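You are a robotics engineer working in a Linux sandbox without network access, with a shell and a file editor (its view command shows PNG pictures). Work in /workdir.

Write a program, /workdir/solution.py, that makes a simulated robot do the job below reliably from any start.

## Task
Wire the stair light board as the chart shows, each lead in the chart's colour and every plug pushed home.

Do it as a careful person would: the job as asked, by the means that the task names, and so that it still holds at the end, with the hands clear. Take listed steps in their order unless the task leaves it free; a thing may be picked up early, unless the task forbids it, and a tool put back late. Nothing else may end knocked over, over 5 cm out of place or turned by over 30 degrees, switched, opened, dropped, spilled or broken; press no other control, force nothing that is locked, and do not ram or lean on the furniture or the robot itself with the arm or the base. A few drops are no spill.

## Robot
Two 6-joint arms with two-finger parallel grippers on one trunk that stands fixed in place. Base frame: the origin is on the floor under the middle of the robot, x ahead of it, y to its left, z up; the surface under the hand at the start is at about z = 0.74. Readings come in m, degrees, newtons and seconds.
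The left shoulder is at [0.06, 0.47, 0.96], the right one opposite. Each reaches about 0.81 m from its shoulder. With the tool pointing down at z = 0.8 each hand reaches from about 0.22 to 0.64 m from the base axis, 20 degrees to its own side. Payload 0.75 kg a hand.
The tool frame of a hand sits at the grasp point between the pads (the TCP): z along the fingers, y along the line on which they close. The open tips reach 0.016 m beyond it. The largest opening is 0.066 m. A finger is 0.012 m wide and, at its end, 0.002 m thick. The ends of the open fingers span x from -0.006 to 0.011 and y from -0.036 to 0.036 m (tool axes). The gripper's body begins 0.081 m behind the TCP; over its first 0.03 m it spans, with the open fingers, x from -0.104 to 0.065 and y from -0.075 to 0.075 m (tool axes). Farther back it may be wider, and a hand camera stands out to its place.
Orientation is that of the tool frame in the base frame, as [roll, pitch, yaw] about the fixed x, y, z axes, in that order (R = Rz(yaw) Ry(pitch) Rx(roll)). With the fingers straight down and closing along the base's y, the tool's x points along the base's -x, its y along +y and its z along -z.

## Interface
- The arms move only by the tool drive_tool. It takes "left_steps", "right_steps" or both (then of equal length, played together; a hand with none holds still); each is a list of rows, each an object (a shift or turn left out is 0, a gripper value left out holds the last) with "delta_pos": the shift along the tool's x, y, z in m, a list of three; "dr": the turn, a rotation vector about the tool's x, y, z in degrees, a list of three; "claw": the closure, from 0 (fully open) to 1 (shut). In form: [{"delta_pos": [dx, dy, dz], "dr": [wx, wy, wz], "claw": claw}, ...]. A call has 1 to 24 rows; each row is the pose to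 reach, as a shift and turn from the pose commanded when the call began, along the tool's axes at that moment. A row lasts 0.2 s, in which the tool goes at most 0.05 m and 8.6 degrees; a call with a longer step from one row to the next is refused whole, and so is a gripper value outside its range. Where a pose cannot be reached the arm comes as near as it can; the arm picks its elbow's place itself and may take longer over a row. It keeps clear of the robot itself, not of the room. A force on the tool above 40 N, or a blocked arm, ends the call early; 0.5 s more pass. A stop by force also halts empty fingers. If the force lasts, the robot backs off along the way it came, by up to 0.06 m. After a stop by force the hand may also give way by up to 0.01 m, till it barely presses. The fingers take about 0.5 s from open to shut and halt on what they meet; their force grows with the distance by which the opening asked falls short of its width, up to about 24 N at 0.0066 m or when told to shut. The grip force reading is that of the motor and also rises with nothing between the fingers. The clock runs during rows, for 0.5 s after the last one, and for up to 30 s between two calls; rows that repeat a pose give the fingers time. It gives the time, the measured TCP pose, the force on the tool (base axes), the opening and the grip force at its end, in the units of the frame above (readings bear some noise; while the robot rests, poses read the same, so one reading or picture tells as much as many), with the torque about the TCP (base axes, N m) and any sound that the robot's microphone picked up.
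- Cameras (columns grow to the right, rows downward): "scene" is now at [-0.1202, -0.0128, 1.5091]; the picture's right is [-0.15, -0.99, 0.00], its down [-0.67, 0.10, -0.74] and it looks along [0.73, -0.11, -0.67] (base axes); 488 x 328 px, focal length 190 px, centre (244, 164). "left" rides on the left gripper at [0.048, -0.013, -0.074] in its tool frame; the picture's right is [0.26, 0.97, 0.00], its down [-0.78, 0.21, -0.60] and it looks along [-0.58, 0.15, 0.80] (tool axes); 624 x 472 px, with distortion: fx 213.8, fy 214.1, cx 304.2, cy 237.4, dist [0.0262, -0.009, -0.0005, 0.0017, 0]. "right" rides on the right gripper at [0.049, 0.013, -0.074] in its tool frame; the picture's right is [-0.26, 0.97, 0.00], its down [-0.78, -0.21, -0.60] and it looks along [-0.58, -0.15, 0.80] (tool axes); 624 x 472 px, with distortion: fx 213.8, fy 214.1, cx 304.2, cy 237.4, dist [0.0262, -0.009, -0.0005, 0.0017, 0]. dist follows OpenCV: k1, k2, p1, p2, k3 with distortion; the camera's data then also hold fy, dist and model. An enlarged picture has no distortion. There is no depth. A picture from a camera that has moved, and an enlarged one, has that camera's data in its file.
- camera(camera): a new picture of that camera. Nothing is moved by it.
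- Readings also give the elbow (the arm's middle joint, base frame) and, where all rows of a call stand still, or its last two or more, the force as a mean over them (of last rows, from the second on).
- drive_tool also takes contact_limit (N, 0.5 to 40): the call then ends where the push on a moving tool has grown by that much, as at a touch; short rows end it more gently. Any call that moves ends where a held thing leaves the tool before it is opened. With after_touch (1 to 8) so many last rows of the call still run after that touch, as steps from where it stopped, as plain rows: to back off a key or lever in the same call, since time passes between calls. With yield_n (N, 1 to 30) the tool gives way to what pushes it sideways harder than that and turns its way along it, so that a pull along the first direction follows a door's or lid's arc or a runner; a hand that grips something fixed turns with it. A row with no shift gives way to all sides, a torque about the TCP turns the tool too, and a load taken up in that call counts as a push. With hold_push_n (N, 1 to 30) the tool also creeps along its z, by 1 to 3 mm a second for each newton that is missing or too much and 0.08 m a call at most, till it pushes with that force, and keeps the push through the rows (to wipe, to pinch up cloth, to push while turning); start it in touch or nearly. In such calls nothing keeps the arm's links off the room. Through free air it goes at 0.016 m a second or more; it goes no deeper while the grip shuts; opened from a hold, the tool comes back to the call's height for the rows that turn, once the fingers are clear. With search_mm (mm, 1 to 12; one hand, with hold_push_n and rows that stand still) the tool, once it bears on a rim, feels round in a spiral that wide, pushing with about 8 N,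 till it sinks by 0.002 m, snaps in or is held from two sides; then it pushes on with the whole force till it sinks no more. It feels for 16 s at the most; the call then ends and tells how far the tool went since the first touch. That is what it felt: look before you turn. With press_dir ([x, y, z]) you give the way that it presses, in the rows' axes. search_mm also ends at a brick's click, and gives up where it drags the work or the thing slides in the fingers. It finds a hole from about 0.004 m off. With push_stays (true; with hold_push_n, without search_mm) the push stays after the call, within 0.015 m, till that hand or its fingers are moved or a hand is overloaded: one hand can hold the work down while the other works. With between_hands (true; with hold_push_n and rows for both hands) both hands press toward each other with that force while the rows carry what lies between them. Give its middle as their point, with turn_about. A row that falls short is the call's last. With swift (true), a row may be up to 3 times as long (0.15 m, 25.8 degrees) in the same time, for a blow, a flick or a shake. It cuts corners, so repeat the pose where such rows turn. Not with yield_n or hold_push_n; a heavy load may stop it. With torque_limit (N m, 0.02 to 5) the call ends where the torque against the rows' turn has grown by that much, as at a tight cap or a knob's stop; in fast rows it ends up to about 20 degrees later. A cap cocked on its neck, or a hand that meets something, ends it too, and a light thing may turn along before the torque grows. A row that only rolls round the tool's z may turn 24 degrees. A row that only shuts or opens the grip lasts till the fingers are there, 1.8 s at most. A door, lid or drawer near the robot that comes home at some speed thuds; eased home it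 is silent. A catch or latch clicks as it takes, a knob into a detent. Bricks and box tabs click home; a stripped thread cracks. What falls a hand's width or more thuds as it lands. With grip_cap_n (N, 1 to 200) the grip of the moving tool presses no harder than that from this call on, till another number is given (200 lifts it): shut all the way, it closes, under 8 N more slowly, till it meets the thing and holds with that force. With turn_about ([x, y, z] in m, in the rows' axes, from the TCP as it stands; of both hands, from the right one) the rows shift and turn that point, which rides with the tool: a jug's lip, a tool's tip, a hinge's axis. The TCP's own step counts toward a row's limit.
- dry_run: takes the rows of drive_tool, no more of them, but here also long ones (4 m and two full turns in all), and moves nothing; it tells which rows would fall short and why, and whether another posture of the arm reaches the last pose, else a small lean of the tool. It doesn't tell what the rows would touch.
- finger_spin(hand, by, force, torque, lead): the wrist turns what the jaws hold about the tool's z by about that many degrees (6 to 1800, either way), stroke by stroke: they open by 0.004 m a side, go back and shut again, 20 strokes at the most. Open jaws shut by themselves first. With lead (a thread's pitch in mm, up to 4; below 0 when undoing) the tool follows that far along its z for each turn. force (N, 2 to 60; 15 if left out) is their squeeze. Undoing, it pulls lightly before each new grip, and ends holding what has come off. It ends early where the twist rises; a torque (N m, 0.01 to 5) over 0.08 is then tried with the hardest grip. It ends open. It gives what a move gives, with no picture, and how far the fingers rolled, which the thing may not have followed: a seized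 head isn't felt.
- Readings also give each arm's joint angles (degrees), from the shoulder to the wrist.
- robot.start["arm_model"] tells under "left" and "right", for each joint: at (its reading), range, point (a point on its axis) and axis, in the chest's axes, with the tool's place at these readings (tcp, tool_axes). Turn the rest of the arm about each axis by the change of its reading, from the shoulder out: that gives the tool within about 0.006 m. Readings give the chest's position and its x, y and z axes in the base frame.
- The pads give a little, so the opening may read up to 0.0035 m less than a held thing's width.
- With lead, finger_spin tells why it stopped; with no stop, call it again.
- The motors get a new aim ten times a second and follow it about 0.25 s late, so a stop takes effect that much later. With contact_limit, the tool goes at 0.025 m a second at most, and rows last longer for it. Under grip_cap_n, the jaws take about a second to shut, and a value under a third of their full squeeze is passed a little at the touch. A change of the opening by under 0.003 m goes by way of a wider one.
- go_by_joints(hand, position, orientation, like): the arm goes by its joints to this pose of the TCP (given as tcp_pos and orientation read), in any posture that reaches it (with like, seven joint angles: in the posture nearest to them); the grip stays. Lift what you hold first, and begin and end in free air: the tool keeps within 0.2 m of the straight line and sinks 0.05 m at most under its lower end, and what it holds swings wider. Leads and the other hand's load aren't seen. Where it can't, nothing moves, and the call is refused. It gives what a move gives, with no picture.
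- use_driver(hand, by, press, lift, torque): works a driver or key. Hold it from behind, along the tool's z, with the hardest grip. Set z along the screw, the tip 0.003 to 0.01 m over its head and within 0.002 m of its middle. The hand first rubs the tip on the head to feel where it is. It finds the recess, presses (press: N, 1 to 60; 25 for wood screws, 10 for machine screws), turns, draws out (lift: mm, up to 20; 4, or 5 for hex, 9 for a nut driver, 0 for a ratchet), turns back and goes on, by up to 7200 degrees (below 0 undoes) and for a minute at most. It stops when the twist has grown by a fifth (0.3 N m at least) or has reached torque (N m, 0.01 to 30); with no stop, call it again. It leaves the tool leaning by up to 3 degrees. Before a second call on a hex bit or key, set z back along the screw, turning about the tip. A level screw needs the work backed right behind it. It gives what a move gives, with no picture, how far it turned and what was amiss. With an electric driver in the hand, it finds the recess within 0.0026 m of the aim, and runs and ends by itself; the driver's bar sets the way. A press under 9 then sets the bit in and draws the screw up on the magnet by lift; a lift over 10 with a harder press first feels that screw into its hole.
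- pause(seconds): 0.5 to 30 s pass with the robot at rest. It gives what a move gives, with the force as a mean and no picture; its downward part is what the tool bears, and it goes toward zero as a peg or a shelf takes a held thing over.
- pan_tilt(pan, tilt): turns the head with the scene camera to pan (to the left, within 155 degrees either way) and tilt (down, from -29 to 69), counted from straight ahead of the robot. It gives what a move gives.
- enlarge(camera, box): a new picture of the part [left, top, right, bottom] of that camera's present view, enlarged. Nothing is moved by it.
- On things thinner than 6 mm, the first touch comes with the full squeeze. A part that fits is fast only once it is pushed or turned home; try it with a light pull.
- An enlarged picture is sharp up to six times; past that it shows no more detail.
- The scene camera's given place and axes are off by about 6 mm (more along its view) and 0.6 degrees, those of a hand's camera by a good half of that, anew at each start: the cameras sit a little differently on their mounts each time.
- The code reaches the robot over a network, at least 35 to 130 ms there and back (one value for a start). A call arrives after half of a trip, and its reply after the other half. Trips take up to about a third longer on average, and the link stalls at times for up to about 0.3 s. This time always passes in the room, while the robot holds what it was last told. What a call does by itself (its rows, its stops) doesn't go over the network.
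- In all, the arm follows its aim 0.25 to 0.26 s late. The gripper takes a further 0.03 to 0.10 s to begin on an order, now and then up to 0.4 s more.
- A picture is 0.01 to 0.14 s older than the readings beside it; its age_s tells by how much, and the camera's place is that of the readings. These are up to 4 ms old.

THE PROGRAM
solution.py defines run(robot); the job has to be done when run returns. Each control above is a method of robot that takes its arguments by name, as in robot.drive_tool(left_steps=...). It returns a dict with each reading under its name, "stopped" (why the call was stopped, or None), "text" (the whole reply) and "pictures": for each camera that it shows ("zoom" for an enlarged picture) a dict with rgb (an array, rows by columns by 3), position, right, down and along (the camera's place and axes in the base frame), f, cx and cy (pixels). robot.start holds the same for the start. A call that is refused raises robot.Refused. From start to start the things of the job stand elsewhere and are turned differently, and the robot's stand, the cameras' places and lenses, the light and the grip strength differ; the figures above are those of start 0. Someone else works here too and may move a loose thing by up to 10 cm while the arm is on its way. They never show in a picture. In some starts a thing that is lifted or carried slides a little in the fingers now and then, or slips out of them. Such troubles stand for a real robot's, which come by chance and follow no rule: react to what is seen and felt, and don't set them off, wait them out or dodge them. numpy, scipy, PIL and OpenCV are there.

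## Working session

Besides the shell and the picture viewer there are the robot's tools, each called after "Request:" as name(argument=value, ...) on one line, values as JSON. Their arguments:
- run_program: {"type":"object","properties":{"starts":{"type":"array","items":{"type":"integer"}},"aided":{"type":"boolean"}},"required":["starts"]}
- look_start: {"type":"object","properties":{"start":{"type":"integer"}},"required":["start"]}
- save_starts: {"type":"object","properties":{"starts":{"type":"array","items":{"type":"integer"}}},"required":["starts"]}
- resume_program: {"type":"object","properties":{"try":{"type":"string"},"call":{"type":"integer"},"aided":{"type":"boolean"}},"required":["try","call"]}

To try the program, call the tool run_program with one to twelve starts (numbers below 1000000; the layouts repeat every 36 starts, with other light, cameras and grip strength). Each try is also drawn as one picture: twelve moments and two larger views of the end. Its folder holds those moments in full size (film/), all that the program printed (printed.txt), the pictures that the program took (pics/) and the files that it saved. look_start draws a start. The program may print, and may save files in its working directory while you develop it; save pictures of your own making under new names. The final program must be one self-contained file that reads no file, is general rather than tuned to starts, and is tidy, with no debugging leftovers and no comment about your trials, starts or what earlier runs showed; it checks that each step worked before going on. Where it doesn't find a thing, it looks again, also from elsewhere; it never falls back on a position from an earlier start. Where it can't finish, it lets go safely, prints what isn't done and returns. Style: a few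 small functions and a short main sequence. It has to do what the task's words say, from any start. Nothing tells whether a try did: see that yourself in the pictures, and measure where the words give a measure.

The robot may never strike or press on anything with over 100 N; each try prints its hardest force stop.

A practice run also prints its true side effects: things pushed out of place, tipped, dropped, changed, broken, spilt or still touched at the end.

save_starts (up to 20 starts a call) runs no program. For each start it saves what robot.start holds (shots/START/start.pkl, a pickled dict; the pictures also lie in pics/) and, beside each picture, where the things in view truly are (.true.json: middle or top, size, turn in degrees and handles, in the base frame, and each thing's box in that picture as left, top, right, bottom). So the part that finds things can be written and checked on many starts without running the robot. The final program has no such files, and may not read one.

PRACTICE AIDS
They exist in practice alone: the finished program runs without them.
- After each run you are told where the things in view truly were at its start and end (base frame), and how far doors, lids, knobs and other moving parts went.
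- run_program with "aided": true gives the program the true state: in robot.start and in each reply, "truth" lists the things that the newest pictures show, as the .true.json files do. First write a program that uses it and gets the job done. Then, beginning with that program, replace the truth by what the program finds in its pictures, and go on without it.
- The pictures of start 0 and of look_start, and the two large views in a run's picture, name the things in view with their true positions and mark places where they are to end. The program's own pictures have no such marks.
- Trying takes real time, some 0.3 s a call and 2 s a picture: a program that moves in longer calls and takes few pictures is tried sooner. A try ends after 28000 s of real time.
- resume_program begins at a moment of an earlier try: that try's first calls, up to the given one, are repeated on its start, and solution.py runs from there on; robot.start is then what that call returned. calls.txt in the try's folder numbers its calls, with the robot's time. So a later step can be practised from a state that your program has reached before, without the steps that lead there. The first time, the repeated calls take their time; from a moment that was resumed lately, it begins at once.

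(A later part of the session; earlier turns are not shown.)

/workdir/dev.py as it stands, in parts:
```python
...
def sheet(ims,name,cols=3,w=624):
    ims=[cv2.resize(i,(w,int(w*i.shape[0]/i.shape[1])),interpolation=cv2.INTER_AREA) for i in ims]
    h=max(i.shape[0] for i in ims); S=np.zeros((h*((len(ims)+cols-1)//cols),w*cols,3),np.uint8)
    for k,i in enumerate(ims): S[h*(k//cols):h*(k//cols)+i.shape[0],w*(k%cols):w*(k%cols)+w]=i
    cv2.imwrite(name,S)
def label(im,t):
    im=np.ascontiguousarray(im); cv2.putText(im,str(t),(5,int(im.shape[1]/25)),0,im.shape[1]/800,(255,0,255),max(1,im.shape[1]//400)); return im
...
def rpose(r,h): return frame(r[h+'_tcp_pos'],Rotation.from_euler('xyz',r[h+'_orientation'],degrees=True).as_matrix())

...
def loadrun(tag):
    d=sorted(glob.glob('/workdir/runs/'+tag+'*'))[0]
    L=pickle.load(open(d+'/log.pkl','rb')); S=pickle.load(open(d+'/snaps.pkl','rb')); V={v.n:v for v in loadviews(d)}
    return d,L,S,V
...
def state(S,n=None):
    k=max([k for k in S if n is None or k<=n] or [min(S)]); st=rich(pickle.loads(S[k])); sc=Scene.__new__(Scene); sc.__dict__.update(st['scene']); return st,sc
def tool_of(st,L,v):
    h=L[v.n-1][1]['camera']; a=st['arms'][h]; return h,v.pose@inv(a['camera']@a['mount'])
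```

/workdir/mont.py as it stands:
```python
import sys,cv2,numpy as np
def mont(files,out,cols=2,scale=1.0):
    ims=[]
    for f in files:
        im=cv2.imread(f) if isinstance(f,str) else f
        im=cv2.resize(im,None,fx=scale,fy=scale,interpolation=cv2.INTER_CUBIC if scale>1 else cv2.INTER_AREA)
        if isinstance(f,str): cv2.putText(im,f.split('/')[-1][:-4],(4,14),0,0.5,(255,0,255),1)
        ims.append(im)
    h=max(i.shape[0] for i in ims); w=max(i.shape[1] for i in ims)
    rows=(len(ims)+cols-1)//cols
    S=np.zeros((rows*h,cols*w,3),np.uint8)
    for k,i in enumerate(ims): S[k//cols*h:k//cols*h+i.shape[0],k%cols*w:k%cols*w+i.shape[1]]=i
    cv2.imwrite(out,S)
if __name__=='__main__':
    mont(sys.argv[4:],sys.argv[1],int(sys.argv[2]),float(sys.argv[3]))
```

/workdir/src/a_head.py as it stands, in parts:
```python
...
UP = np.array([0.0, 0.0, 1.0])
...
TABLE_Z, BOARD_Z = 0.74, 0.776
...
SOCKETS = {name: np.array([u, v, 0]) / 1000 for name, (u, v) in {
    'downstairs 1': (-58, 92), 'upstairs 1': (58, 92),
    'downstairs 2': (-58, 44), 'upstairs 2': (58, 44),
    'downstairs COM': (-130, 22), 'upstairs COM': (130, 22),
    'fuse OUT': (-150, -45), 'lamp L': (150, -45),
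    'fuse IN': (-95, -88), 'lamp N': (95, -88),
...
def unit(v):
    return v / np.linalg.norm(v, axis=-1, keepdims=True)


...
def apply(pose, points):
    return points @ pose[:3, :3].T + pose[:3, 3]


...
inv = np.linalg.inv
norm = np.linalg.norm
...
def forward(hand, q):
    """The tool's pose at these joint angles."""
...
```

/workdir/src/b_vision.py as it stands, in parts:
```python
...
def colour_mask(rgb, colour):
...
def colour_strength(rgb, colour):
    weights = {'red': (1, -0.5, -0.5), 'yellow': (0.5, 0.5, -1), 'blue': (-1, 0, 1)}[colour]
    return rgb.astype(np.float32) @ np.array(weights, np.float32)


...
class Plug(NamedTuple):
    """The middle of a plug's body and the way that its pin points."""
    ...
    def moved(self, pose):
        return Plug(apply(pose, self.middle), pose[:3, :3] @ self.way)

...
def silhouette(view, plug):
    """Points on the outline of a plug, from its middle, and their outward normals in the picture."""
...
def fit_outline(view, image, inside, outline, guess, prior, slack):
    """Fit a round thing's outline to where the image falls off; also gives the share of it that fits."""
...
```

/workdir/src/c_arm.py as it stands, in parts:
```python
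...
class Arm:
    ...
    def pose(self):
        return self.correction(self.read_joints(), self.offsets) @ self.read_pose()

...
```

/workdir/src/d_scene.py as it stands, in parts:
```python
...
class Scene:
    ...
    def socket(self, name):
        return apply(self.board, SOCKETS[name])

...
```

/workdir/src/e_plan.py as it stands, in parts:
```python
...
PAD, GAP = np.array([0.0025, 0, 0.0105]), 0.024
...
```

View /workdir/v/a.png

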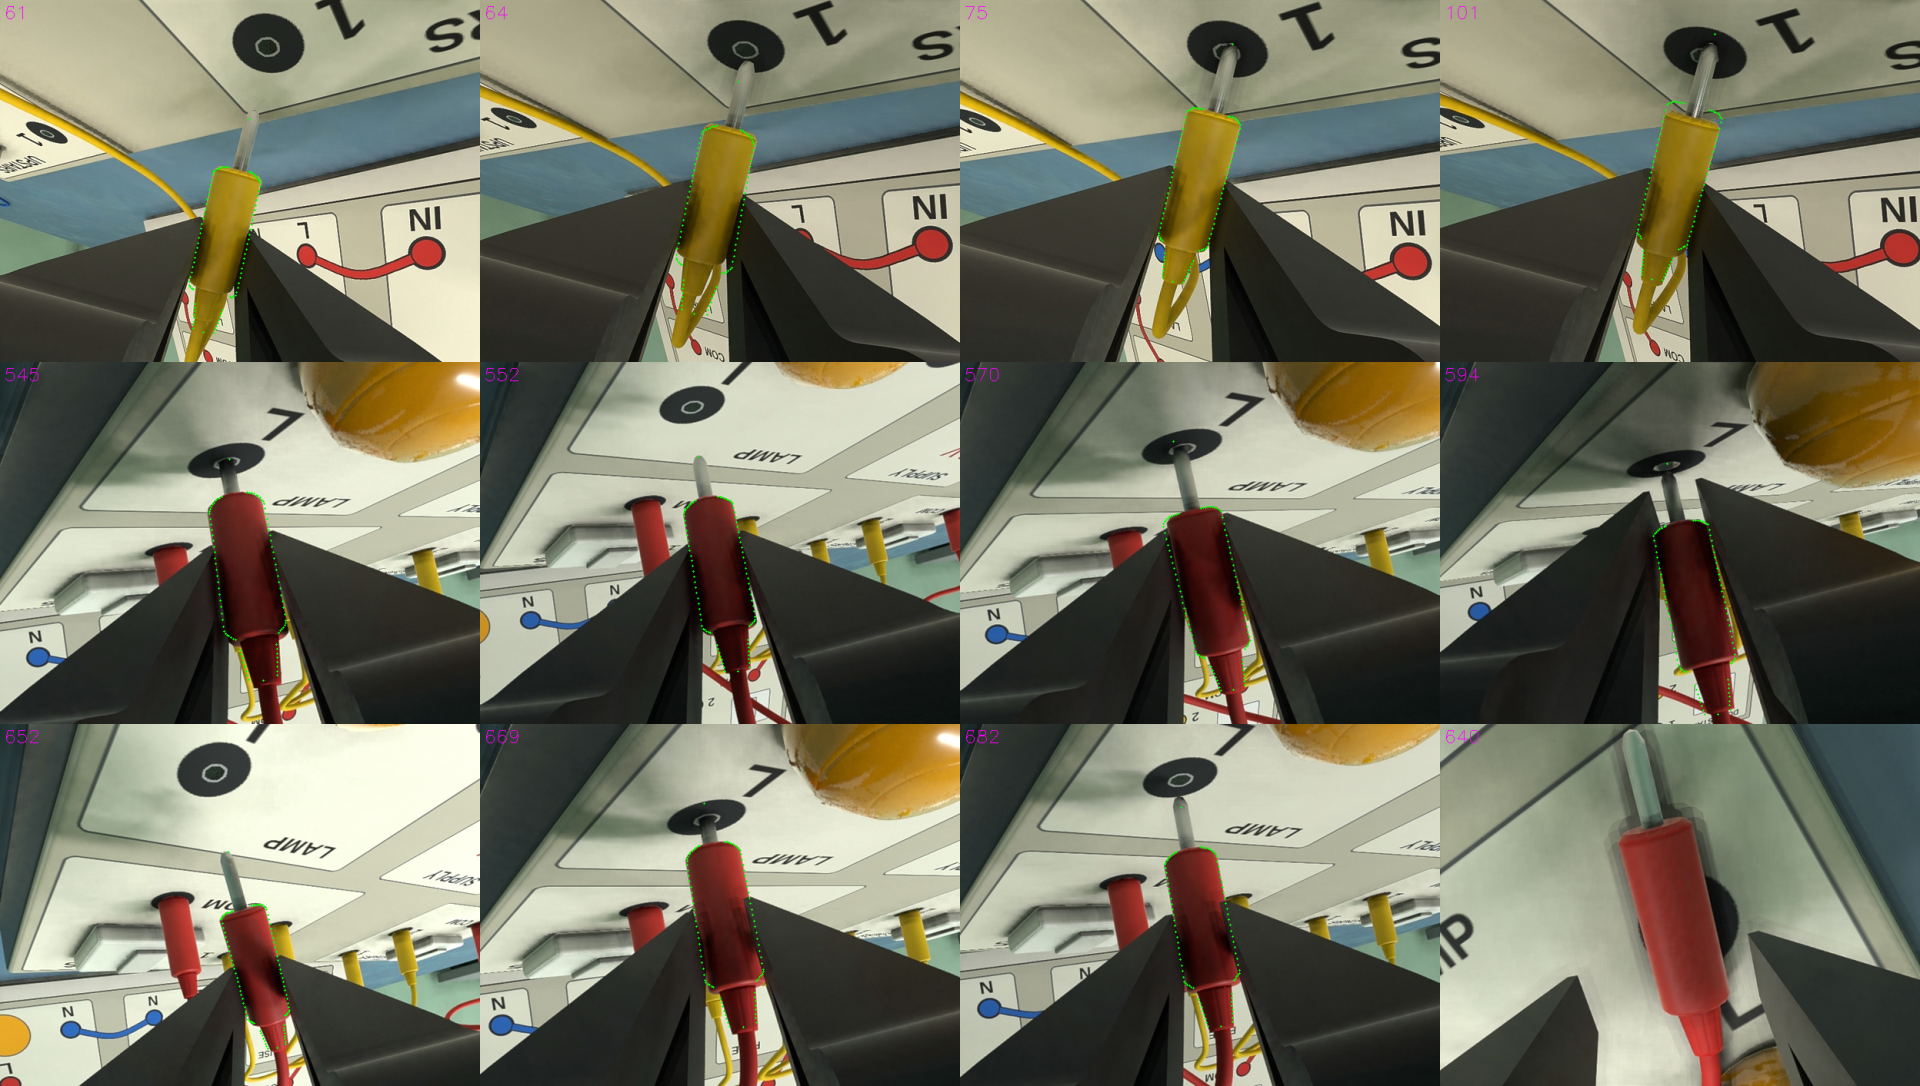

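```bash
cd /workdir && cat > t13.py <<'E'
exec(open('dev.py').read())
import re
tag=sys.argv[1]; d,L,S,V=loadrun(tag); st,sc=state(S); N=open(d+'/notes.txt').read()
def held_at(n):
    ms=[m for m in re.finditer(r'\[(\d+)\] held \[(.*?)\] th (\S+)',N) if int(m[1])<=n]; m=ms[-1]; th=np.radians(float(m[3]))
    return Plug(np.array(m[2].split(),float)/1000,np.array([np.sin(th),0,np.cos(th)])),L[int(m[1])-1][1]['camera']
for rng in sys.argv[2:]:
    a,b=map(int,rng.split('-')); held,h=held_at(a); off=st['arms'][h]['offsets']; print('---',rng,h)
    for n in range(a,b+1):
        name,k,r,cmd=L[n-1]
        if h+'_tcp_pos' not in r: print(n,name); continue
        q=np.radians(np.delete(r[h+'_joint angles'],2)); P=forward(h,q+off)@inv(forward(h,q))@rpose(r,h)
        tip=apply(P,held.tip); s=min((sc.socket(x) for x in SOCKETS),key=lambda s:norm(s-tip))
        fw=unit(P[:3,2]*[1,1,0]); B=np.array([fw,np.cross(UP,fw),UP])
        print(n,'rows',len(k.get(h+'_steps',[])),'tip',(B@(tip-s)*1000).round(1),'F',(B@r[h+'_force']).round(0),'lag',np.degrees(q-cmd[h]).round(1),'q',np.degrees(q).round(1),'w',r[h+'_width'],r[h+'_gripper_force'],'t',r['time_s'])
E
python3 t13.py 017 115-127 142-152 183-198 337-350
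```

```text
--- 115-127 left
115 enlarge
116 rows 2 tip [ 0.7 -1.   2.7] F [-7.  1.  3.] lag [-0.   2.7 -0.3 -1.3 -0.1  1.2] q [47.9 41.1 91.4 -5.4 -1.6  1.7] w 0.0106 32.9 t 167.0
117 rows 2 tip [ 0.5 -1.3  2.5] F [-2.  1. -4.] lag [-0.   0.6  0.5 -4.5  0.5  4.2] q [47.9 41.1 91.3 -8.7 -1.2  4.8] w 0.0106 33.0 t 168.1
118 rows 1 tip [ 0.6 -0.5  2.8] F [ 1. -0. -3.] lag [ 0.1  1.9  0.6 -4.5  0.1  4.2] q [47.8 41.1 91.3 -8.5 -1.2  4.7] w 0.0106 33.1 t 169.0
119 rows 1 tip [ 1.  -0.3  3.3] F [ 4. -0. -4.] lag [ 0.1  1.9  0.5 -4.4 -0.1  4.3] q [47.7 41.  91.2 -8.1 -1.2  4.7] w 0.0112 9.2 t 170.3
120 rows 1 tip [ 1.  -0.2  3.6] F [ 5. -0. -3.] lag [ 0.1  1.9  0.5 -4.3 -0.1  4.2] q [47.7 41.  91.2 -8.  -1.2  4.6] w 0.0112 8.4 t 171.2
121 rows 1 tip [ 2.5 -0.   5.1] F [ 5. -1.  0.] lag [ 0.2  1.7  0.3 -4.8 -0.7  4.7] q [47.7 41.  91.4 -8.2 -2.1  4.6] w 0.0112 8.5 t 172.0
122 rows 1 tip [-2.   0.9 -0. ] F [ 9. -1.  1.] lag [ 0.1  1.1  1.1 -4.7 -0.7  4.4] q [47.6 41.  92.5 -7.8 -2.8  3.7] w 0.0112 8.9 t 172.9
123 rows 1 tip [-6.8  1.4  0.4] F [10. -1.  0.] lag [ 0.1  0.4  0.8 -1.8 -0.5  1.8] q [47.6 40.3 93.6 -4.3 -3.   0.5] w 0.0112 9.2 t 173.7
124 rows 1 tip [-11.9   1.6   0.4] F [12.  1.  0.] lag [ 0.   0.5  0.6 -1.3 -0.5  1.2] q [47.6 39.6 94.7 -2.9 -3.  -0.7] w 0.0112 8.3 t 174.6
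125 rows 1 tip [-15.8   1.7   0.1] F [11.  0. -0.] lag [-0.   0.5  0.5  0.4 -0.7 -0.5] q [47.7 39.1 95.8 -1.  -3.6 -2.5] w 0.0112 8.7 t 175.4
126 rows 1 tip [-16.    1.5   0.1] F [12.  0.  1.] lag [-0.2  1.  -0.5 -0.5 -0.4  0.3] q [47.7 39.1 96.  -1.9 -4.1 -1.8] w 0.0112 8.5 t 176.3
127 rows 1 tip [-16.2   1.2  -0. ] F [9. 1. 1.] lag [-0.5  1.  -0.5 -2.9 -0.2  2.4] q [47.6 39.1 96.1 -4.4 -4.1  0.3] w 0.0107 32.8 t 177.6
--- 142-152 left
142 enlarge
143 rows 2 tip [ 0.5 -0.6  3.3] F [-5.  0.  4.] lag [ 0.   2.2  0.6  1.6 -0.1 -1.7] q [47.9 40.9 91.6 -1.4 -1.5 -2.1] w 0.0107 32.8 t 191.6
144 rows 1 tip [ 0.2 -0.2  3. ] F [-9. -0.  1.] lag [-0.1  0.5  0.7  2.4  0.1 -2.5] q [47.8 40.9 91.5 -0.7 -1.2 -3.1] w 0.0113 8.8 t 193.0
145 rows 1 tip [-0.6 -0.6 -0. ] F [-9.  0.  3.] lag [ 0.   0.8  0.6  1.1  0.1 -1. ] q [47.9 41.2 91.4 -2.  -1.2 -1.6] w 0.0113 8.6 t 194.0
146 rows 1 tip [ 1.3 -1.2 -0.5] F [-2.  0.  4.] lag [ 0.   0.8  0.4 -1.  -0.3  1.1] q [47.9 41.5 91.4 -4.3 -2.1  0.9] w 0.0113 8.7 t 194.9
147 rows 1 tip [ 0.2 -0.8 -2.1] F [10. -2.  1.] lag [-0.   0.4  0.9 -1.8 -0.4  1.7] q [47.8 41.5 92.  -5.3 -2.9  1.5] w 0.0113 8.1 t 195.7
148 rows 1 tip [-8.4 -0.5 -2.2] F [10. -1. -0.] lag [ 0.1 -0.1  1.6  0.4 -0.5 -0.6] q [47.9 40.4 94.  -2.9 -3.3 -1.1] w 0.0113 6.0 t 197.1
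149 rows 1 tip [-12.8  -0.6  -3.7] F [11.  1. -1.] lag [ 0.1  0.7  0.6 -0.7 -0.4  0.9] q [47.8 40.  94.9 -3.4 -3.3  0. ] w 0.0116 6.5 t 197.9
150 rows 1 tip [-15.8  -0.3  -4.2] F [11. -0.  0.] lag [ 0.1  1.   0.4 -0.8 -0.4  0.7] q [47.8 39.7 95.6 -3.3 -3.5 -0.2] w 0.0115 5.9 t 198.8
151 rows 1 tip [-16.3  -0.7  -4.4] F [11. -1. -1.] lag [ 0.2  1.3 -0.1 -2.6 -0.4  2.3] q [47.8 39.6 96.  -5.  -4.3  1.2] w 0.0113 6.1 t 199.6
152 rows 1 tip [-16.4  -0.5  -4.4] F [12. -0. -3.] lag [ 0.2  1.4 -0.2 -0.8  0.1  0.8] q [47.8 39.6 96.1 -2.7 -4.5 -0.9] w 0.0103 33.2 t 201.0
--- 183-198 right
183 enlarge
184 rows 2 tip [-0.3  0.6  4.1] F [ 2. -1.  4.] lag [-0.1  2.1  0.8  0.2 -1.7 -0.3] q [ 41.9  34.9 107.3   1.8 -16.1  -1.3] w 0.0108 33.1 t 243.4
185 enlarge
186 rows 1 tip [-1.5  0.4  1.2] F [0. 1. 3.] lag [-0.2  0.8  0.1 -0.4  0.1  0.4] q [ 41.9  35.2 107.4   1.3 -16.1  -0.8] w 0.0108 32.9 t 244.8
187 rows 1 tip [-1.5 -0.2  0.9] F [-8. -1.  4.] lag [ 0.1  0.5  0.   0.1  0.4 -0.1] q [ 41.8  35.2 107.3   1.7 -16.1  -1. ] w 0.0108 33.4 t 245.7
188 rows 1 tip [-0.7 -2.   1.2] F [-6.  0.  4.] lag [ 0.1  0.4  0.5  1.1  0.5 -1. ] q [ 41.8  35.2 107.3   3.3 -16.3  -2.4] w 0.0108 33.3 t 246.6
189 rows 2 tip [ 1.  -0.   3.3] F [ 3. -0. -5.] lag [ 0.1  0.4  0.4 -1.4  0.5  1.2] q [ 41.8  35.2 107.1   1.2 -16.5  -0.5] w 0.0108 33.5 t 247.7
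190 rows 1 tip [1.5 1.  3.5] F [ 1.  1. -5.] lag [ 0.1  1.8  0.5 -0.9  0.5  0.9] q [ 41.8  35.2 107.1   0.3 -16.5   0.3] w 0.0111 8.3 t 249.1
191 rows 1 tip [ 3.1 -0.6  5.6] F [ 4. -0. -2.] lag [ 0.1  1.8  0.5  0.5  0.  -0.4] q [ 41.8  35.2 107.1   1.7 -17.   -1. ] w 0.0111 9.2 t 249.9
192 rows 1 tip [ 2.9 -0.9  5.7] F [ 2. -1.  1.] lag [ 0.1  1.5  0.2 -0.7  0.   0.4] q [ 41.8  35.2 107.2   1.8 -17.3  -1.4] w 0.0111 9.1 t 250.7
193 rows 1 tip [-3.8 -2.5 -0.1] F [ 5. -0.  4.] lag [ 0.1  0.7  1.   0.6 -0.3 -0.4] q [ 41.8  35.2 108.4   3.2 -18.   -2.4] w 0.0111 8.2 t 251.6
194 rows 1 tip [-4.  -2.2 -0.2] F [ 8. -1.  1.] lag [-0.2  0.4 -0.1 -1.2  0.   0.7] q [ 41.6  35.2 108.5   1.4 -18.1  -1. ] w 0.0111 8.4 t 252.4
195 rows 1 tip [-10.7  -1.9  -0.4] F [10. -1.  3.] lag [-0.1 -0.   0.8  0.5 -1.2 -0.5] q [ 41.7  34.5 110.3   1.8 -19.4  -1.1] w 0.0111 8.9 t 253.3
196 rows 1 tip [-14.4  -0.9  -0.5] F [ 9. -1.  2.] lag [-0.3  0.2 -0.3  0.6 -0.4 -0.9] q [ 41.8  34.  110.9   2.3 -19.1  -1.7] w 0.0111 8.9 t 254.2
197 rows 1 tip [-14.7  -0.7  -0.6] F [12. -2.  5.] lag [-0.4  0.6 -0.8  0.4 -0.7 -0.7] q [ 41.8  34.  111.    1.9 -19.   -1.5] w 0.0111 8.8 t 255.1
198 rows 1 tip [-15.   -0.5  -0.4] F [ 8. -1.  3.] lag [-0.5  0.5 -0.8  0.2 -0.8 -0.8] q [ 41.7  34.  111.    1.3 -19.   -1.1] w 0.0105 32.8 t 256.4
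--- 337-350 left
337 enlarge
338 rows 2 tip [ 0.6 -1.5  4. ] F [-8. -0.  3.] lag [-0.1  2.1 -0.  -0.6 -0.   0. ] q [ 51.4  38.3 101.9  -3.7 -14.1  -0.7] w 0.0105 32.9 t 417.1
339 rows 1 tip [0.5 0.5 3.2] F [-7.  1.  3.] lag [ 0.1  0.5  0.6  1.1  0.2 -0.6] q [ 51.4  38.4 101.8  -1.3 -14.1  -2.2] w 0.0105 33.0 t 417.9
340 rows 1 tip [ 0.3 -0.1  2.5] F [-5.  1.  3.] lag [ 0.1  0.4  0.6 -0.4  0.1  0.6] q [ 51.4  38.4 101.8  -1.3 -14.1  -1.8] w 0.0105 32.6 t 418.8
341 rows 1 tip [ 0.3 -0.1  2.2] F [-5.  1.  4.] lag [-0.2  0.5  0.6  0.1  0.  -0.1] q [ 51.4  38.5 101.8  -1.4 -14.1  -2. ] w 0.0111 8.7 t 420.1
342 rows 1 tip [ 1.1 -0.2  1.5] F [-2. -0.  5.] lag [-0.2  0.7  0.6 -0.3 -0.4 -0. ] q [ 51.4  38.7 101.8  -1.8 -14.5  -1.9] w 0.0111 8.9 t 421.0
343 rows 1 tip [ 0.5 -1.6 -1.1] F [1. 0. 4.] lag [-0.2  0.8  0.4 -0.7 -0.1  1. ] q [ 51.4  39.  101.8  -2.8 -14.7  -0.5] w 0.0111 7.9 t 421.8
344 rows 1 tip [-0.9 -1.  -1.9] F [10.  2. -0.] lag [-0.1  0.4  0.7  1.  -0.7 -1.2] q [ 51.5  39.  102.3  -1.1 -15.6  -2.5] w 0.0116 8.7 t 422.8
345 rows 1 tip [-8.2 -0.7 -0.1] F [10.  0.  0.] lag [-0.1 -0.1  1.2 -0.  -0.6  0. ] q [ 51.5  37.9 104.1  -1.5 -16.1  -2.1] w 0.0117 6.4 t 424.2
346 rows 1 tip [-11.1  -1.2  -0.2] F [ 8.  1. -2.] lag [-0.1  0.6  0.  -0.  -0.3  0.2] q [ 51.4  37.5 104.6  -2.1 -15.8  -1.3] w 0.0117 6.7 t 425.0
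347 rows 1 tip [-16.9  -0.8  -2. ] F [ 9.  0. -0.] lag [ 0.1  0.6  0.5  1.3 -0.7 -1.3] q [ 51.6  37.  105.8  -1.  -16.1  -2.6] w 0.0118 6.1 t 425.9
348 rows 1 tip [-19.8  -1.2  -2.8] F [ 9. -1. -2.] lag [-0.2  1.   0.2 -1.1 -0.8  0.8] q [ 51.3  36.8 106.6  -3.3 -16.8  -0.7] w 0.0118 5.9 t 426.7
349 rows 1 tip [-20.8  -0.9  -2.9] F [ 7.  1. -1.] lag [ 0.2  1.3 -0.   1.6 -0.5 -1.1] q [ 51.5  36.8 107.2  -1.7 -17.8  -1.6] w 0.0116 5.8 t 427.6
350 rows 1 tip [-20.9  -1.   -2.9] F [ 6. -1. -2.] lag [-0.   1.2 -0.  -0.  -0.2  0.2] q [ 51.4  36.8 107.2  -2.3 -17.9  -1. ] w 0.0107 32.6 t 428.9
```

```bash
cd /workdir && cat > heldset.py <<'E'
exec(open('/workdir/dev.py').read())
import re
def heldset(tag):
    d,L,S,V=loadrun(tag); st,sc=state(S); N=open(d+'/notes.txt').read(); out=[]
    B=[t for l in L for t in l[2].get('truth') or [] if 'board' in t['name']][0]; gauge=sc.board[:3,3]-[*B['centre'][:2],BOARD_Z]
    for m in re.finditer(r'\[(\d+)\] held \[(.*?)\] th (\S+)',N):
        n=int(m[1]); v=V[n]; h,T=tool_of(st,L,v); pad=apply(T,PAD)
        t=min([t for t in L[n-1][2]['truth'] if 'plug' in t['name']],key=lambda t:norm(t['centre']+gauge-pad))
        ths=np.radians(np.arange(10,120,.5)); ways=np.c_[np.sin(ths),0*ths,np.cos(ths)]; tilt=np.degrees(np.arccos(-(ways@T[:3,:3].T)[:,2])); k=tilt.argmin()
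        cands=[ths[:k+1][np.abs(tilt[:k+1]-t['tilt']).argmin()],ths[k:][np.abs(tilt[k:]-t['tilt']).argmin()]]
        out.append(dict(n=n,v=v,T=T,hand=h,colour=t['name'].split()[0],c=apply(inv(T),t['centre']+gauge),cands=np.degrees(cands),tilt=t['tilt'],est=float(m[3]),mid=np.array(m[2].split(),float)/1000,yaw=t['yaw'],cam=st['arms'][h]['camera']@st['arms'][h]['mount']))
    return out
if __name__=='__main__':
    for r in heldset('017'): print(r['n'],r['hand'],r['cands'].round(),r['est'],r['tilt'],r['yaw'],(r['c']*1000).round(1),r['mid']*1000)
E
python3 heldset.py; cat > t14.py <<'E'
__name__='x'
exec(open('heldset.py').read())
R={r['n']:r for r in heldset('017')}; ims=[]
for n in (64,101,545,669):
    v=R[n]['v']; c=R[n]['colour']; x0=170; im=v.rgb[100:,x0:x0+280]; s=colour_strength(im,c); mx=im.max(axis=2).astype(np.float32)
    g=lambda a:cv2.cvtColor(np.clip(a,0,255).astype(np.uint8),cv2.COLOR_GRAY2BGR)
    ims+=[(255*(im[:,:,::-1]/255.)**.6).astype(np.uint8),g(s*1.5),g(s/(mx+15)*300),g(colour_mask(im,c)*255.)]
sheet(ims,'v/a.png',8,240)
E
python3 t14.py
```

```text
61 left [30. 70.] 55.0 20 -130.0 [ 9.1 -0.1 13.9] [ 8.1 -0.7 10.1]
64 left [30. 70.] 45.0 20 -130.0 [ 9.6 -0.  14.2] [ 8.8 -0.9  8. ]
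75 left [21. 71.] 71.0 25 -129.0 [ 9.5 -0.5 13.8] [ 7.1 -0.5 13.9]
85 left [30. 70.] 51.0 20 -130.0 [ 9.  -0.6 14.4] [ 8.7 -0.8  9.7]
90 left [29. 71.] 41.0 21 -130.0 [ 9.4 -0.2 13.9] [10.  -1.   7.6]
101 left [23. 77.] 73.0 27 -128.0 [ 9.4 -0.5 12.9] [ 9.2 -0.7 12.9]
110 left [23. 77.] 65.0 27 -128.0 [ 9.8  0.  13.1] [ 7.9 -0.6  9.9]
115 left [23. 77.] 78.0 27 -128.0 [ 9.2 -0.5 13.3] [ 7.1 -0.6 13.3]
128 left [24. 76.] 77.0 26 -129.0 [ 9.4 -0.3 13.3] [ 7.  -0.5 13.2]
137 left [24. 76.] 77.0 26 -128.0 [ 9.  -0.5 13.2] [ 6.9 -0.5 13.5]
142 left [24. 76.] 77.0 26 -128.0 [ 9.8 -0.4 12.9] [ 7.  -0.5 13.3]
153 left [46. 54.] 49.0 4 -128.0 [ 4.6 -0.3 14.9] [ 3.1 -0.5 14. ]
161 left [48. 50.] 43.0 1 -129.0 [ 4.5 -0.4 14.2] [ 4.1 -0.6 12.1]
183 right [29. 81.] 81.0 26 -11.0 [ 9.2 -1.  11.2] [ 6.7 -0.7 12.7]
185 right [29. 81.] 81.0 26 -11.0 [ 9.1 -0.7 11.5] [ 6.8 -0.6 12.3]
199 right [29. 81.] 81.0 26 -10.0 [ 8.7 -0.3 11.6] [ 6.7 -0.7 12.3]
208 right [28. 82.] 81.0 27 -11.0 [ 8.6 -0.4 11.7] [ 6.6 -0.7 12.5]
213 right [29. 81.] 81.0 26 -10.0 [ 8.7 -0.9 11.5] [ 6.7 -0.7 12.3]
225 right [50. 60.] 49.0 5 0.0 [ 4.3 -0.3 13.2] [ 3.5 -0.5 12.2]
233 right [48. 50.] 50.0 1 0.0 [ 5.9 -1.  12.8] [ 3.6 -0.5 12.1]
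261 right [30. 62.] 64.0 16 -47.0 [ 8.4 -1.6 17.5] [ 5.6 -0.7 17.6]
266 right [29. 61.] 60.0 16 -47.0 [ 7.9 -1.3 17.3] [ 5.9 -0.7 16.5]
278 right [40. 50.] 54.0 5 -50.0 [ 4.1 -1.  16.5] [ 1.6 -0.7 16.4]
286 right [40. 50.] 54.0 5 -50.0 [ 3.9 -1.9 16.6] [ 1.6 -0.7 16.4]
291 right [40. 50.] 54.0 5 -50.0 [ 4.4 -1.5 16.6] [ 1.6 -0.7 16.5]
302 right [42. 50.] 53.0 4 -50.0 [ 3.5 -0.7 16.3] [ 1.6 -0.7 16.5]
310 right [52. 54.] 54.0 1 -52.0 [ 3.5 -0.9 15.7] [ 1.8 -0.7 16. ]
332 left [20. 92.] 90.0 36 -177.0 [ 9.   0.2 10.6] [ 6.6 -0.6 11.5]
337 left [19. 91.] 90.0 36 -177.0 [ 9.6  0.6 10.8] [ 6.6 -0.6 11.4]
351 left [51. 59.] 51.0 4 176.0 [ 3.6  0.5 13.2] [ 2.1 -0.6 11.6]
359 left [52. 52.] 52.0 0 176.0 [ 4.3 -0.2 13.2] [ 2.2 -0.6 11.6]
383 left [28. 72.] 73.0 22 -130.0 [ 9.2  0.6 13.4] [ 6.7 -0.5 13.9]
388 left [28. 72.] 76.0 22 -129.0 [ 9.4  1.  14. ] [ 6.5 -0.4 14.7]
402 left [42. 56.] 47.0 7 -129.0 [ 4.5  0.  15.3] [ 2.8 -0.4 15.1]
409 left [45. 49.] 51.0 2 -128.0 [ 5.2 -0.  14.1] [ 2.5 -0.2 15.8]
433 left [29. 71.] 71.0 21 -131.0 [ 7.4  0.6 10.8] [ 5.5 -0.5 10.9]
438 left [30. 70.] 71.0 20 -131.0 [8.  0.5 9.8] [ 5.6 -0.5 10.6]
450 left [44. 54.] 46.0 5 -134.0 [ 4.3  0.7 11.9] [ 3.1 -0.5 11.7]
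457 left [47. 47.] 52.0 0 -134.0 [ 5.9  0.9 11.9] [ 3.1 -0.5 10.7]
481 right [37. 63.] 64.0 13 -56.0 [ 7.2 -0.8 15.4] [ 4.4 -0.7 16. ]
486 right [37. 63.] 64.0 13 -56.0 [ 6.6 -0.9 15.7] [ 4.4 -0.7 16. ]
495 right [44. 56.] 44.0 6 -58.0 [ 4.2 -1.2 16.2] [ 2.3 -0.7 16.3]
502 right [44. 44.] 48.0 1 -58.0 [ 3.5 -0.7 15.2] [ 1.8 -0.7 15.2]
527 right [30. 70.] 72.0 20 -52.0 [10.6 -0.7 11.4] [ 7.3 -0.7 12.7]
532 right [30. 72.] 71.0 21 -52.0 [10.4  0.2 11. ] [ 7.6 -0.7 12.3]
545 right [38. 62.] 28.0 12 -54.0 [ 4.9 -0.5 11. ] [ 4.4 -0.5 10.4]
552 right [37. 63.] 39.0 13 -54.0 [ 5.1 -0.6 10.8] [ 2.7 -0.8 11.8]
557 right [38. 64.] 26.0 13 -54.0 [ 5.5 -0.4 11.4] [ 5.4 -0.3  8.2]
570 right [42. 58.] 69.0 8 -52.0 [-0.1 -0.4  6.9] [-0.8 -0.5  3.5]
578 right [42. 58.] 69.0 8 -52.0 [-0.6 -0.9  6.9] [-0.8 -0.6  3.4]
583 right [44. 58.] 71.0 7 -52.0 [ 0.1 -0.4  6.5] [-0.8 -0.5  3.3]
594 right [38. 62.] 49.0 12 -53.0 [-7.5 -0.5 -1.5] [-8.8 -0.1 -3.5]
601 right [46. 54.] 60.0 4 -53.0 [-10.7   0.2  -2.1] [-11.    0.8  -5.4]
609 right [45. 55.] 54.0 5 -53.0 [-11.    0.4  -2.5] [-12.1   0.7  -3.9]
614 right [45. 55.] 32.0 5 -53.0 [-11.1   0.3  -2.4] [-15.    0.5   0.3]
652 right [26. 74.] 74.0 24 -123.0 [ 6.6 -1.3 18.9] [ 3.9 -1.  21.1]
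655 right [26. 74.] 74.0 24 -123.0 [ 6.9 -1.2 19.1] [ 4.  -0.9 20.6]
669 right [46. 54.] 34.0 4 -123.0 [ 3.2 -0.5 22.6] [ 1.9 -0.6 22.6]
677 right [48. 52.] 50.0 2 -122.0 [ 2.4 -0.6 22.6] [ 0.6 -0.8 23.4]
682 right [48. 52.] 38.0 2 -121.0 [ 2.7 -0.6 22.8] [ 1.5 -0.7 23.2]
```

View /workdir/v/a.png

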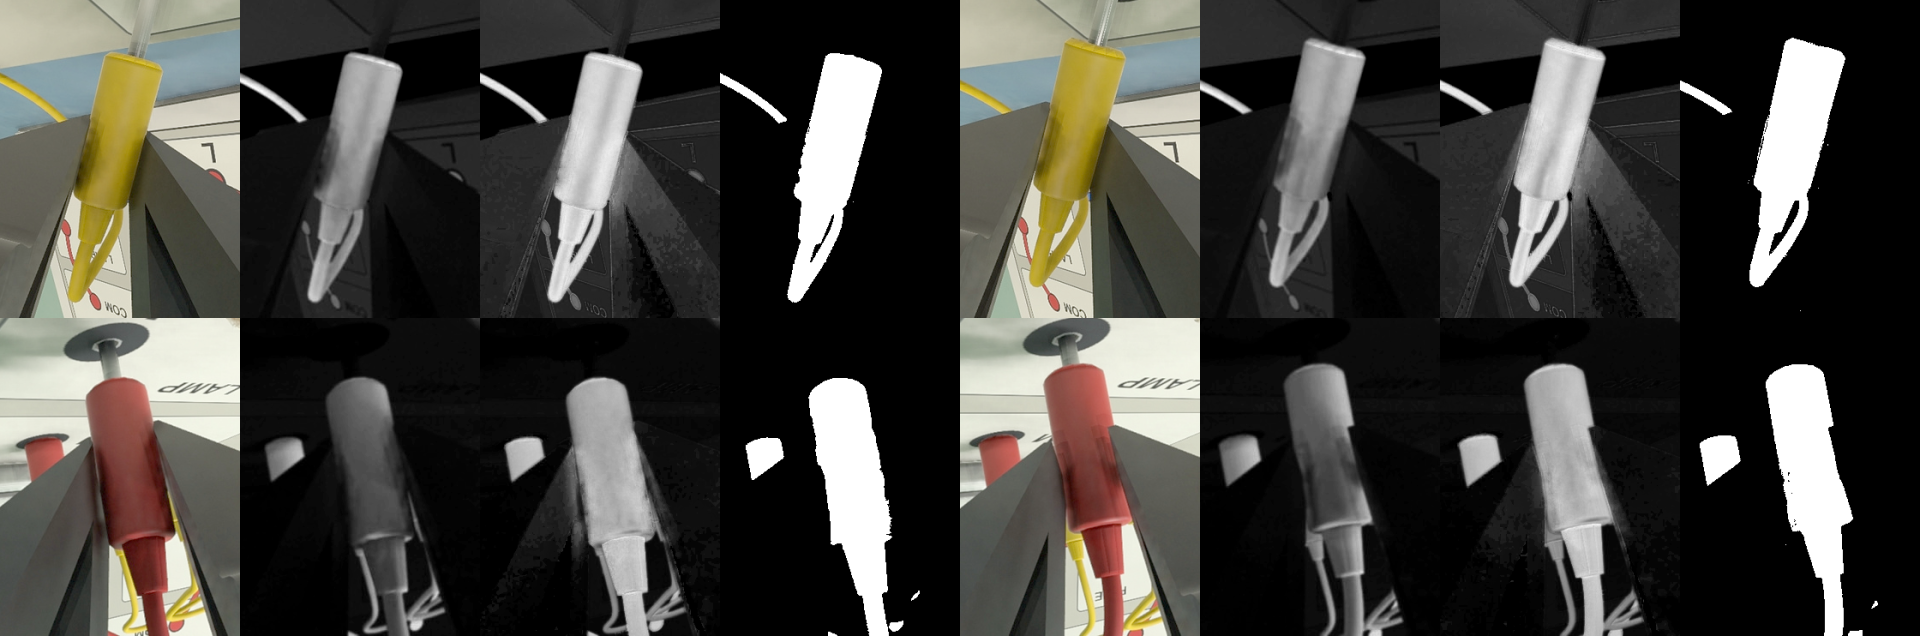

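```bash
cd /workdir && cat > t15.py <<'E'
__name__='x'
exec(open('heldset.py').read())
R=heldset('017'); hi={61,64,75,85,90,101,110,115,128,137,142,183,185,199,208,213,261,266,332,337,383,388,433,438,481,486,527,532,652,655,278,286,291,302,570,578,583,594,601,609,614}
for r in R:
    th=np.radians(r['cands'][int(r['n'] in hi)]); w=np.array([np.sin(th),0,np.cos(th)]); r['true']=Plug((r['c']-0.0025*w)*[1,0,1],w); r['th']=np.degrees(th)
R=[r for r in R if r['n'] not in (594,601,609,614)]
def fit2(view,colour,guess,prior,slack,tool,eps,ray):
    def outline(plug):
        points,normals=silhouette(view,plug)
        if ray:
            eye=apply(inv(tool),view.pose[:3,3]); local=apply(inv(tool),plug.middle+points)
            x,y,z=np.moveaxis(np.linspace(local,(local+eye)/2,20),-1,0)
            bare=~np.any((np.abs(y)>0.0045)&(z<0.018)&(np.abs(x-0.0025)<0.0123-0.13*z),axis=0)
        else:
            x,y,z=apply(inv(tool),plug.middle+points).T; bare=(np.abs(y)<0.0045)|(z>0.019)|(np.abs(x-0.0025)>0.0127-0.2*z)
        return points[bare],normals[bare]
    im=colour_strength(view.rgb,colour)
    if eps: im=im/(view.rgb.max(axis=2)+np.float32(eps))*(150+eps)
    return fit_outline(view,im,colour_mask(view.rgb,colour).astype(np.float32),outline,guess,prior,slack)
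def trial(eps,ray,slack,pri):
    rng=np.random.default_rng(0); E=[]
    for r in R:
        for k in range(2):
            T=r['T']; th=np.radians(r['th']+rng.normal()*5); w=np.array([np.sin(th),0,np.cos(th)]); g=Plug(r['true'].middle+rng.normal(size=3)*[1e-3,0,1e-3]+w*rng.normal()*.002,w)
            def prior(p):
                h=p.moved(inv(T)); return [h.middle[1]/.001,h.way[1]/.02]+([pri*np.cross(h.way,g.way)[1]/0.09,pri*np.cross(g.way,h.middle-g.middle)[1]/0.0012] if pri else [])
            p,s=fit2(r['v'],r['colour'],g.moved(T),prior,slack,T,eps,ray); h=p.moved(inv(T))
            E.append((np.degrees(np.arctan2(h.way[0],h.way[2]))-r['th'],*((h.tip-r['true'].tip)*1000),s,r['n']))
    E=np.array(E); print(eps,ray,slack,pri,'th bias %.1f rms %.1f max %.0f n>6: %d'%(np.median(E[:,0]),np.sqrt((E[:,0]**2).mean()),np.abs(E[:,0]).max(),(np.abs(E[:,0])>6).sum()),'tip',E[:,1:4].mean(0).round(1),E[:,1:4].std(0).round(1),'share',np.percentile(E[:,4],[0,10,50]).round(2),E[np.abs(E[:,0])>6,5].astype(int)[:12],flush=True)
if len(sys.argv)<2:
  for a in ((0,0,.004,0),(15,0,.004,0),(15,1,.004,0),(50,1,.004,0),(5,1,.004,0),(15,1,.0025,0),(15,1,.004,2),(50,1,.004,2)): trial(*a)
E
time python3 t15.py
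```

```text
0 0 0.004 0 th bias 0.5 rms 9.6 max 31 n>6: 27 tip [-0.2 -0.7  1.2] [1.8 0.3 2.6] share [0.39 0.55 0.8 ] [ 61  61  64  64  85  85  90  90 101 110 110 115]
15 0 0.004 0 th bias -0.3 rms 5.3 max 21 n>6: 13 tip [-0.1 -0.7  1.4] [1.1 0.4 1.7] share [0.58 0.67 0.89] [ 61  61  85  85 110 110 233 266 266 552 552 557]
15 1 0.004 0 th bias -0.7 rms 5.9 max 37 n>6: 12 tip [-0.1 -0.7  1.4] [1.6 0.4 3.9] share [0.11 0.77 0.95] [ 61 110 110 233 233 266 266 286 310 310 655 669]
50 1 0.004 0 th bias -0.6 rms 5.5 max 24 n>6: 13 tip [-0.4 -0.7  1.6] [1.3 0.4 3. ] share [0.21 0.74 0.93] [ 64  90 110 110 233 233 266 266 286 557 655 655]
5 1 0.004 0 th bias -0.9 rms 6.0 max 29 n>6: 17 tip [-0.2 -0.7  1.4] [1.9 0.4 3.8] share [0.38 0.75 0.96] [ 61 110 110 199 233 233 266 266 286 310 310 337]
15 1 0.0025 0 th bias -1.0 rms 5.0 max 25 n>6: 18 tip [-0.2 -0.7  1.3] [1.6 0.4 3.6] share [0.32 0.76 0.95] [110 110 161 199 233 233 266 286 310 337 351 409]
15 1 0.004 2 th bias -1.3 rms 3.0 max 8 n>6: 11 tip [-0.2 -0.7  1.3] [1.1 0.4 1.7] share [0.33 0.76 0.92] [110 110 233 233 286 409 502 545 557 578 677]
50 1 0.004 2 th bias -1.2 rms 2.9 max 8 n>6: 10 tip [-0.2 -0.7  1.3] [1.1 0.4 1.7] share [0.33 0.74 0.92] [110 110 233 233 286 502 545 557 578 677]
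real	2m41.652s
user	2m41.497s
sys	0m0.292s
```

```bash
cd /workdir && cat > t16.py <<'E'
exec(open('dev.py').read())
d,L,S,V=loadrun('017'); t=0
out=[]
for n,(name,k,r,c) in enumerate(L,1):
    if 'time_s' in r: dt=r['time_s']-t; t=r['time_s']
    else: dt=0
    rows=len(k.get('left_steps',k.get('right_steps',[])))
    if 363<=n<=464: out.append('%d:%s%s %.1f'%(n,name[0],rows or '',dt))
print(' | '.join(out))
print(L[380][2]['text'][:1500])
sheet([label(V[n].rgb[:,:,::-1],n) for n in V if L[n-1][1]['camera']=='scene' and 45<n<520 and not any(0<=s-n<3 for s in S)]+[label(V[n-2].rgb[:,:,::-1],n) for n in (168,317,416,509)],'v/a.png',4,480)
E
python3 t16.py; sed -n '/^\[15[3-9]/p;/^\[160/p;/^\[40[2-9]/p' runs/017_start6/notes.txt
```

```text
363:d24 5.5 | 364:e 0.0 | 365:e 0.0 | 366:e 0.0 | 367:d1 4.1 | 368:d16 4.3 | 369:e 0.0 | 370:d4 2.7 | 371:e 0.0 | 372:d2 1.3 | 373:d2 1.1 | 374:d1 1.0 | 375:d24 5.6 | 376:d16 3.9 | 377:e 0.0 | 378:d24 5.8 | 379:d11 2.8 | 380:d3 1.3 | 381:d1 0.9 | 382:d2 1.1 | 383:e 0.0 | 384:d3 1.8 | 385:d1 0.9 | 386:d1 0.8 | 387:d1 0.9 | 388:e 0.0 | 389:d1 1.3 | 390:d1 0.8 | 391:d1 0.9 | 392:d1 0.8 | 393:d1 1.4 | 394:d1 0.8 | 395:d1 0.9 | 396:d1 0.9 | 397:d1 1.3 | 398:d1 0.9 | 399:d1 0.8 | 400:d1 1.0 | 401:d1 0.8 | 402:e 0.0 | 403:d1 1.2 | 404:d1 0.9 | 405:d1 0.8 | 406:d1 0.9 | 407:d1 0.8 | 408:d1 0.9 | 409:e 0.0 | 410:d1 1.2 | 411:d1 1.1 | 412:d3 1.5 | 413:d21 4.9 | 414:e 0.0 | 415:e 0.0 | 416:e 0.0 | 417:d1 2.3 | 418:d24 6.4 | 419:d4 1.4 | 420:e 0.0 | 421:d4 3.9 | 422:e 0.0 | 423:d1 1.2 | 424:d3 1.3 | 425:d1 0.9 | 426:d2 1.0 | 427:d1 0.8 | 428:d1 1.1 | 429:d17 4.3 | 430:d5 1.7 | 431:d1 1.0 | 432:d1 0.9 | 433:e 0.0 | 434:d2 1.7 | 435:d1 0.8 | 436:d1 0.9 | 437:d2 1.1 | 438:e 0.0 | 439:d2 1.7 | 440:d1 0.8 | 441:d1 0.9 | 442:d1 1.4 | 443:d1 0.8 | 444:d1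 0.8 | 445:d1 0.9 | 446:d1 1.4 | 447:d1 0.8 | 448:d1 0.9 | 449:d1 1.3 | 450:e 0.0 | 451:d1 1.3 | 452:d1 0.9 | 453:d1 0.8 | 454:d1 0.8 | 455:d1 0.9 | 456:d1 0.9 | 457:e 0.0 | 458:d1 1.5 | 459:d1 0.8 | 460:d3 1.3 | 461:d20 4.7 | 462:e 0.0 | 463:e 0.0 | 464:e 0.0
time_s: 479.1
left_tcp_pos: [0.3993, 0.0893, 0.8286]
left_orientation: [176.1, 49.2, 126.4]
left_force: [-3.7, 5.2, 3.9]
left_wrist_torque: [0.1, 0.08, 0.02]
left_width: 0.0107
left_gripper_force: 33.0
left_joint angles: [48.2, 26.0, 0.0, 118.7, -1.2, -13.9, -2.5]
left_elbow: [0.1829, 0.3306, 1.2029]
right_tcp_pos: [0.275, -0.5952, 1.0559]
right_orientation: [178.8, 1.0, -179.6]
right_force: [-0.2, -0.5, 0.6]
right_wrist_torque: [-0.01, -0.04, 0.01]
right_width: 0.0245
right_gripper_force: 0.1
right_joint angles: [-31.5, -21.0, 0.0, 112.1, 1.6, 88.8, -32.0]
right_elbow: [0.0132, -0.4447, 1.2612]
left joints allow a turn about the tool's z of: [170.0, -180.0]
chest position: [-0.0001, -0.0, 0.96]
chest axes: [[1.0, 0.0, 0.0], [0.0, 1.0, 0.0], [0.0, 0.0, 1.0]]
head pan, tilt: [0.0, 50.0]
[153] held [ 3.1 -0.5 14. ] th 49 piv [ 2.7 -2.2] 0.89 1 TRUE d[ 5. -2. -0.] z0.798 tilt 4/1
[153] stood [-0.2 -0.4 -4.9] 1.0
[154] push [-0.5  0.2 26.8] 4.9 [0.7, -1.9, -1.0] False
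[155] push [-0.1 -0.  26.9] 4.9 [-2.7, 2.6, 1.6] False
[156] push [-0.2 -0.3 25.2] 6.6 [-3.1, 3.3, 5.7] False
[157] push [-0.2 -0.5 23.3] 8.4 [-5.2, 5.2, 10.8] False
[158] push [ 0.4 -0.7 21.9] 9.8 [-9.0, 10.3, 12.4] False
[159] HEARD snap
[159] push [ 0.8 -0.9 17.6] 14.1 [-6.5, 6.2, 12.0] True
[160] push [ 0.9 -1.  17.5] 14.2 [-5.8, 6.2, 14.0] True
[402] held [ 2.8 -0.4 15.1] th 47 piv [ 3.4 -3.1] 0.76 1 TRUE d[ 5. -2. -1.] z0.798 tilt 7/3
[402] stood [ 0.  -0.1 -5.3] 3.0
[403] push [-0.4  0.4 26.1] 6.3 [0.1, 1.1, -0.8] False
[404] push [-0.1 -0.3 25.4] 7.0 [-3.0, 1.4, 2.1] False
[405] push [ 0.2 -0.3 24.4] 8.0 [-4.3, 3.8, 10.0] False
[406] push [ 0.6 -0.5 22.8] 9.6 [-6.9, 8.0, 12.3] False
[407] HEARD snap
[407] push [ 1.1 -1.2 18.7] 13.7 [-5.0, 3.3, 10.9] True
[408] push [ 1.2 -1.2 17.6] 14.8 [-5.2, 4.4, 12.2] True
[409] held [ 2.5 -0.2 15.8] th 51 piv [ 3.4 -4.2] 0.81 1 TRUE d[ 7. -3. -1.] z0.789 tilt 2/4
[409] pushed True 15.0
```

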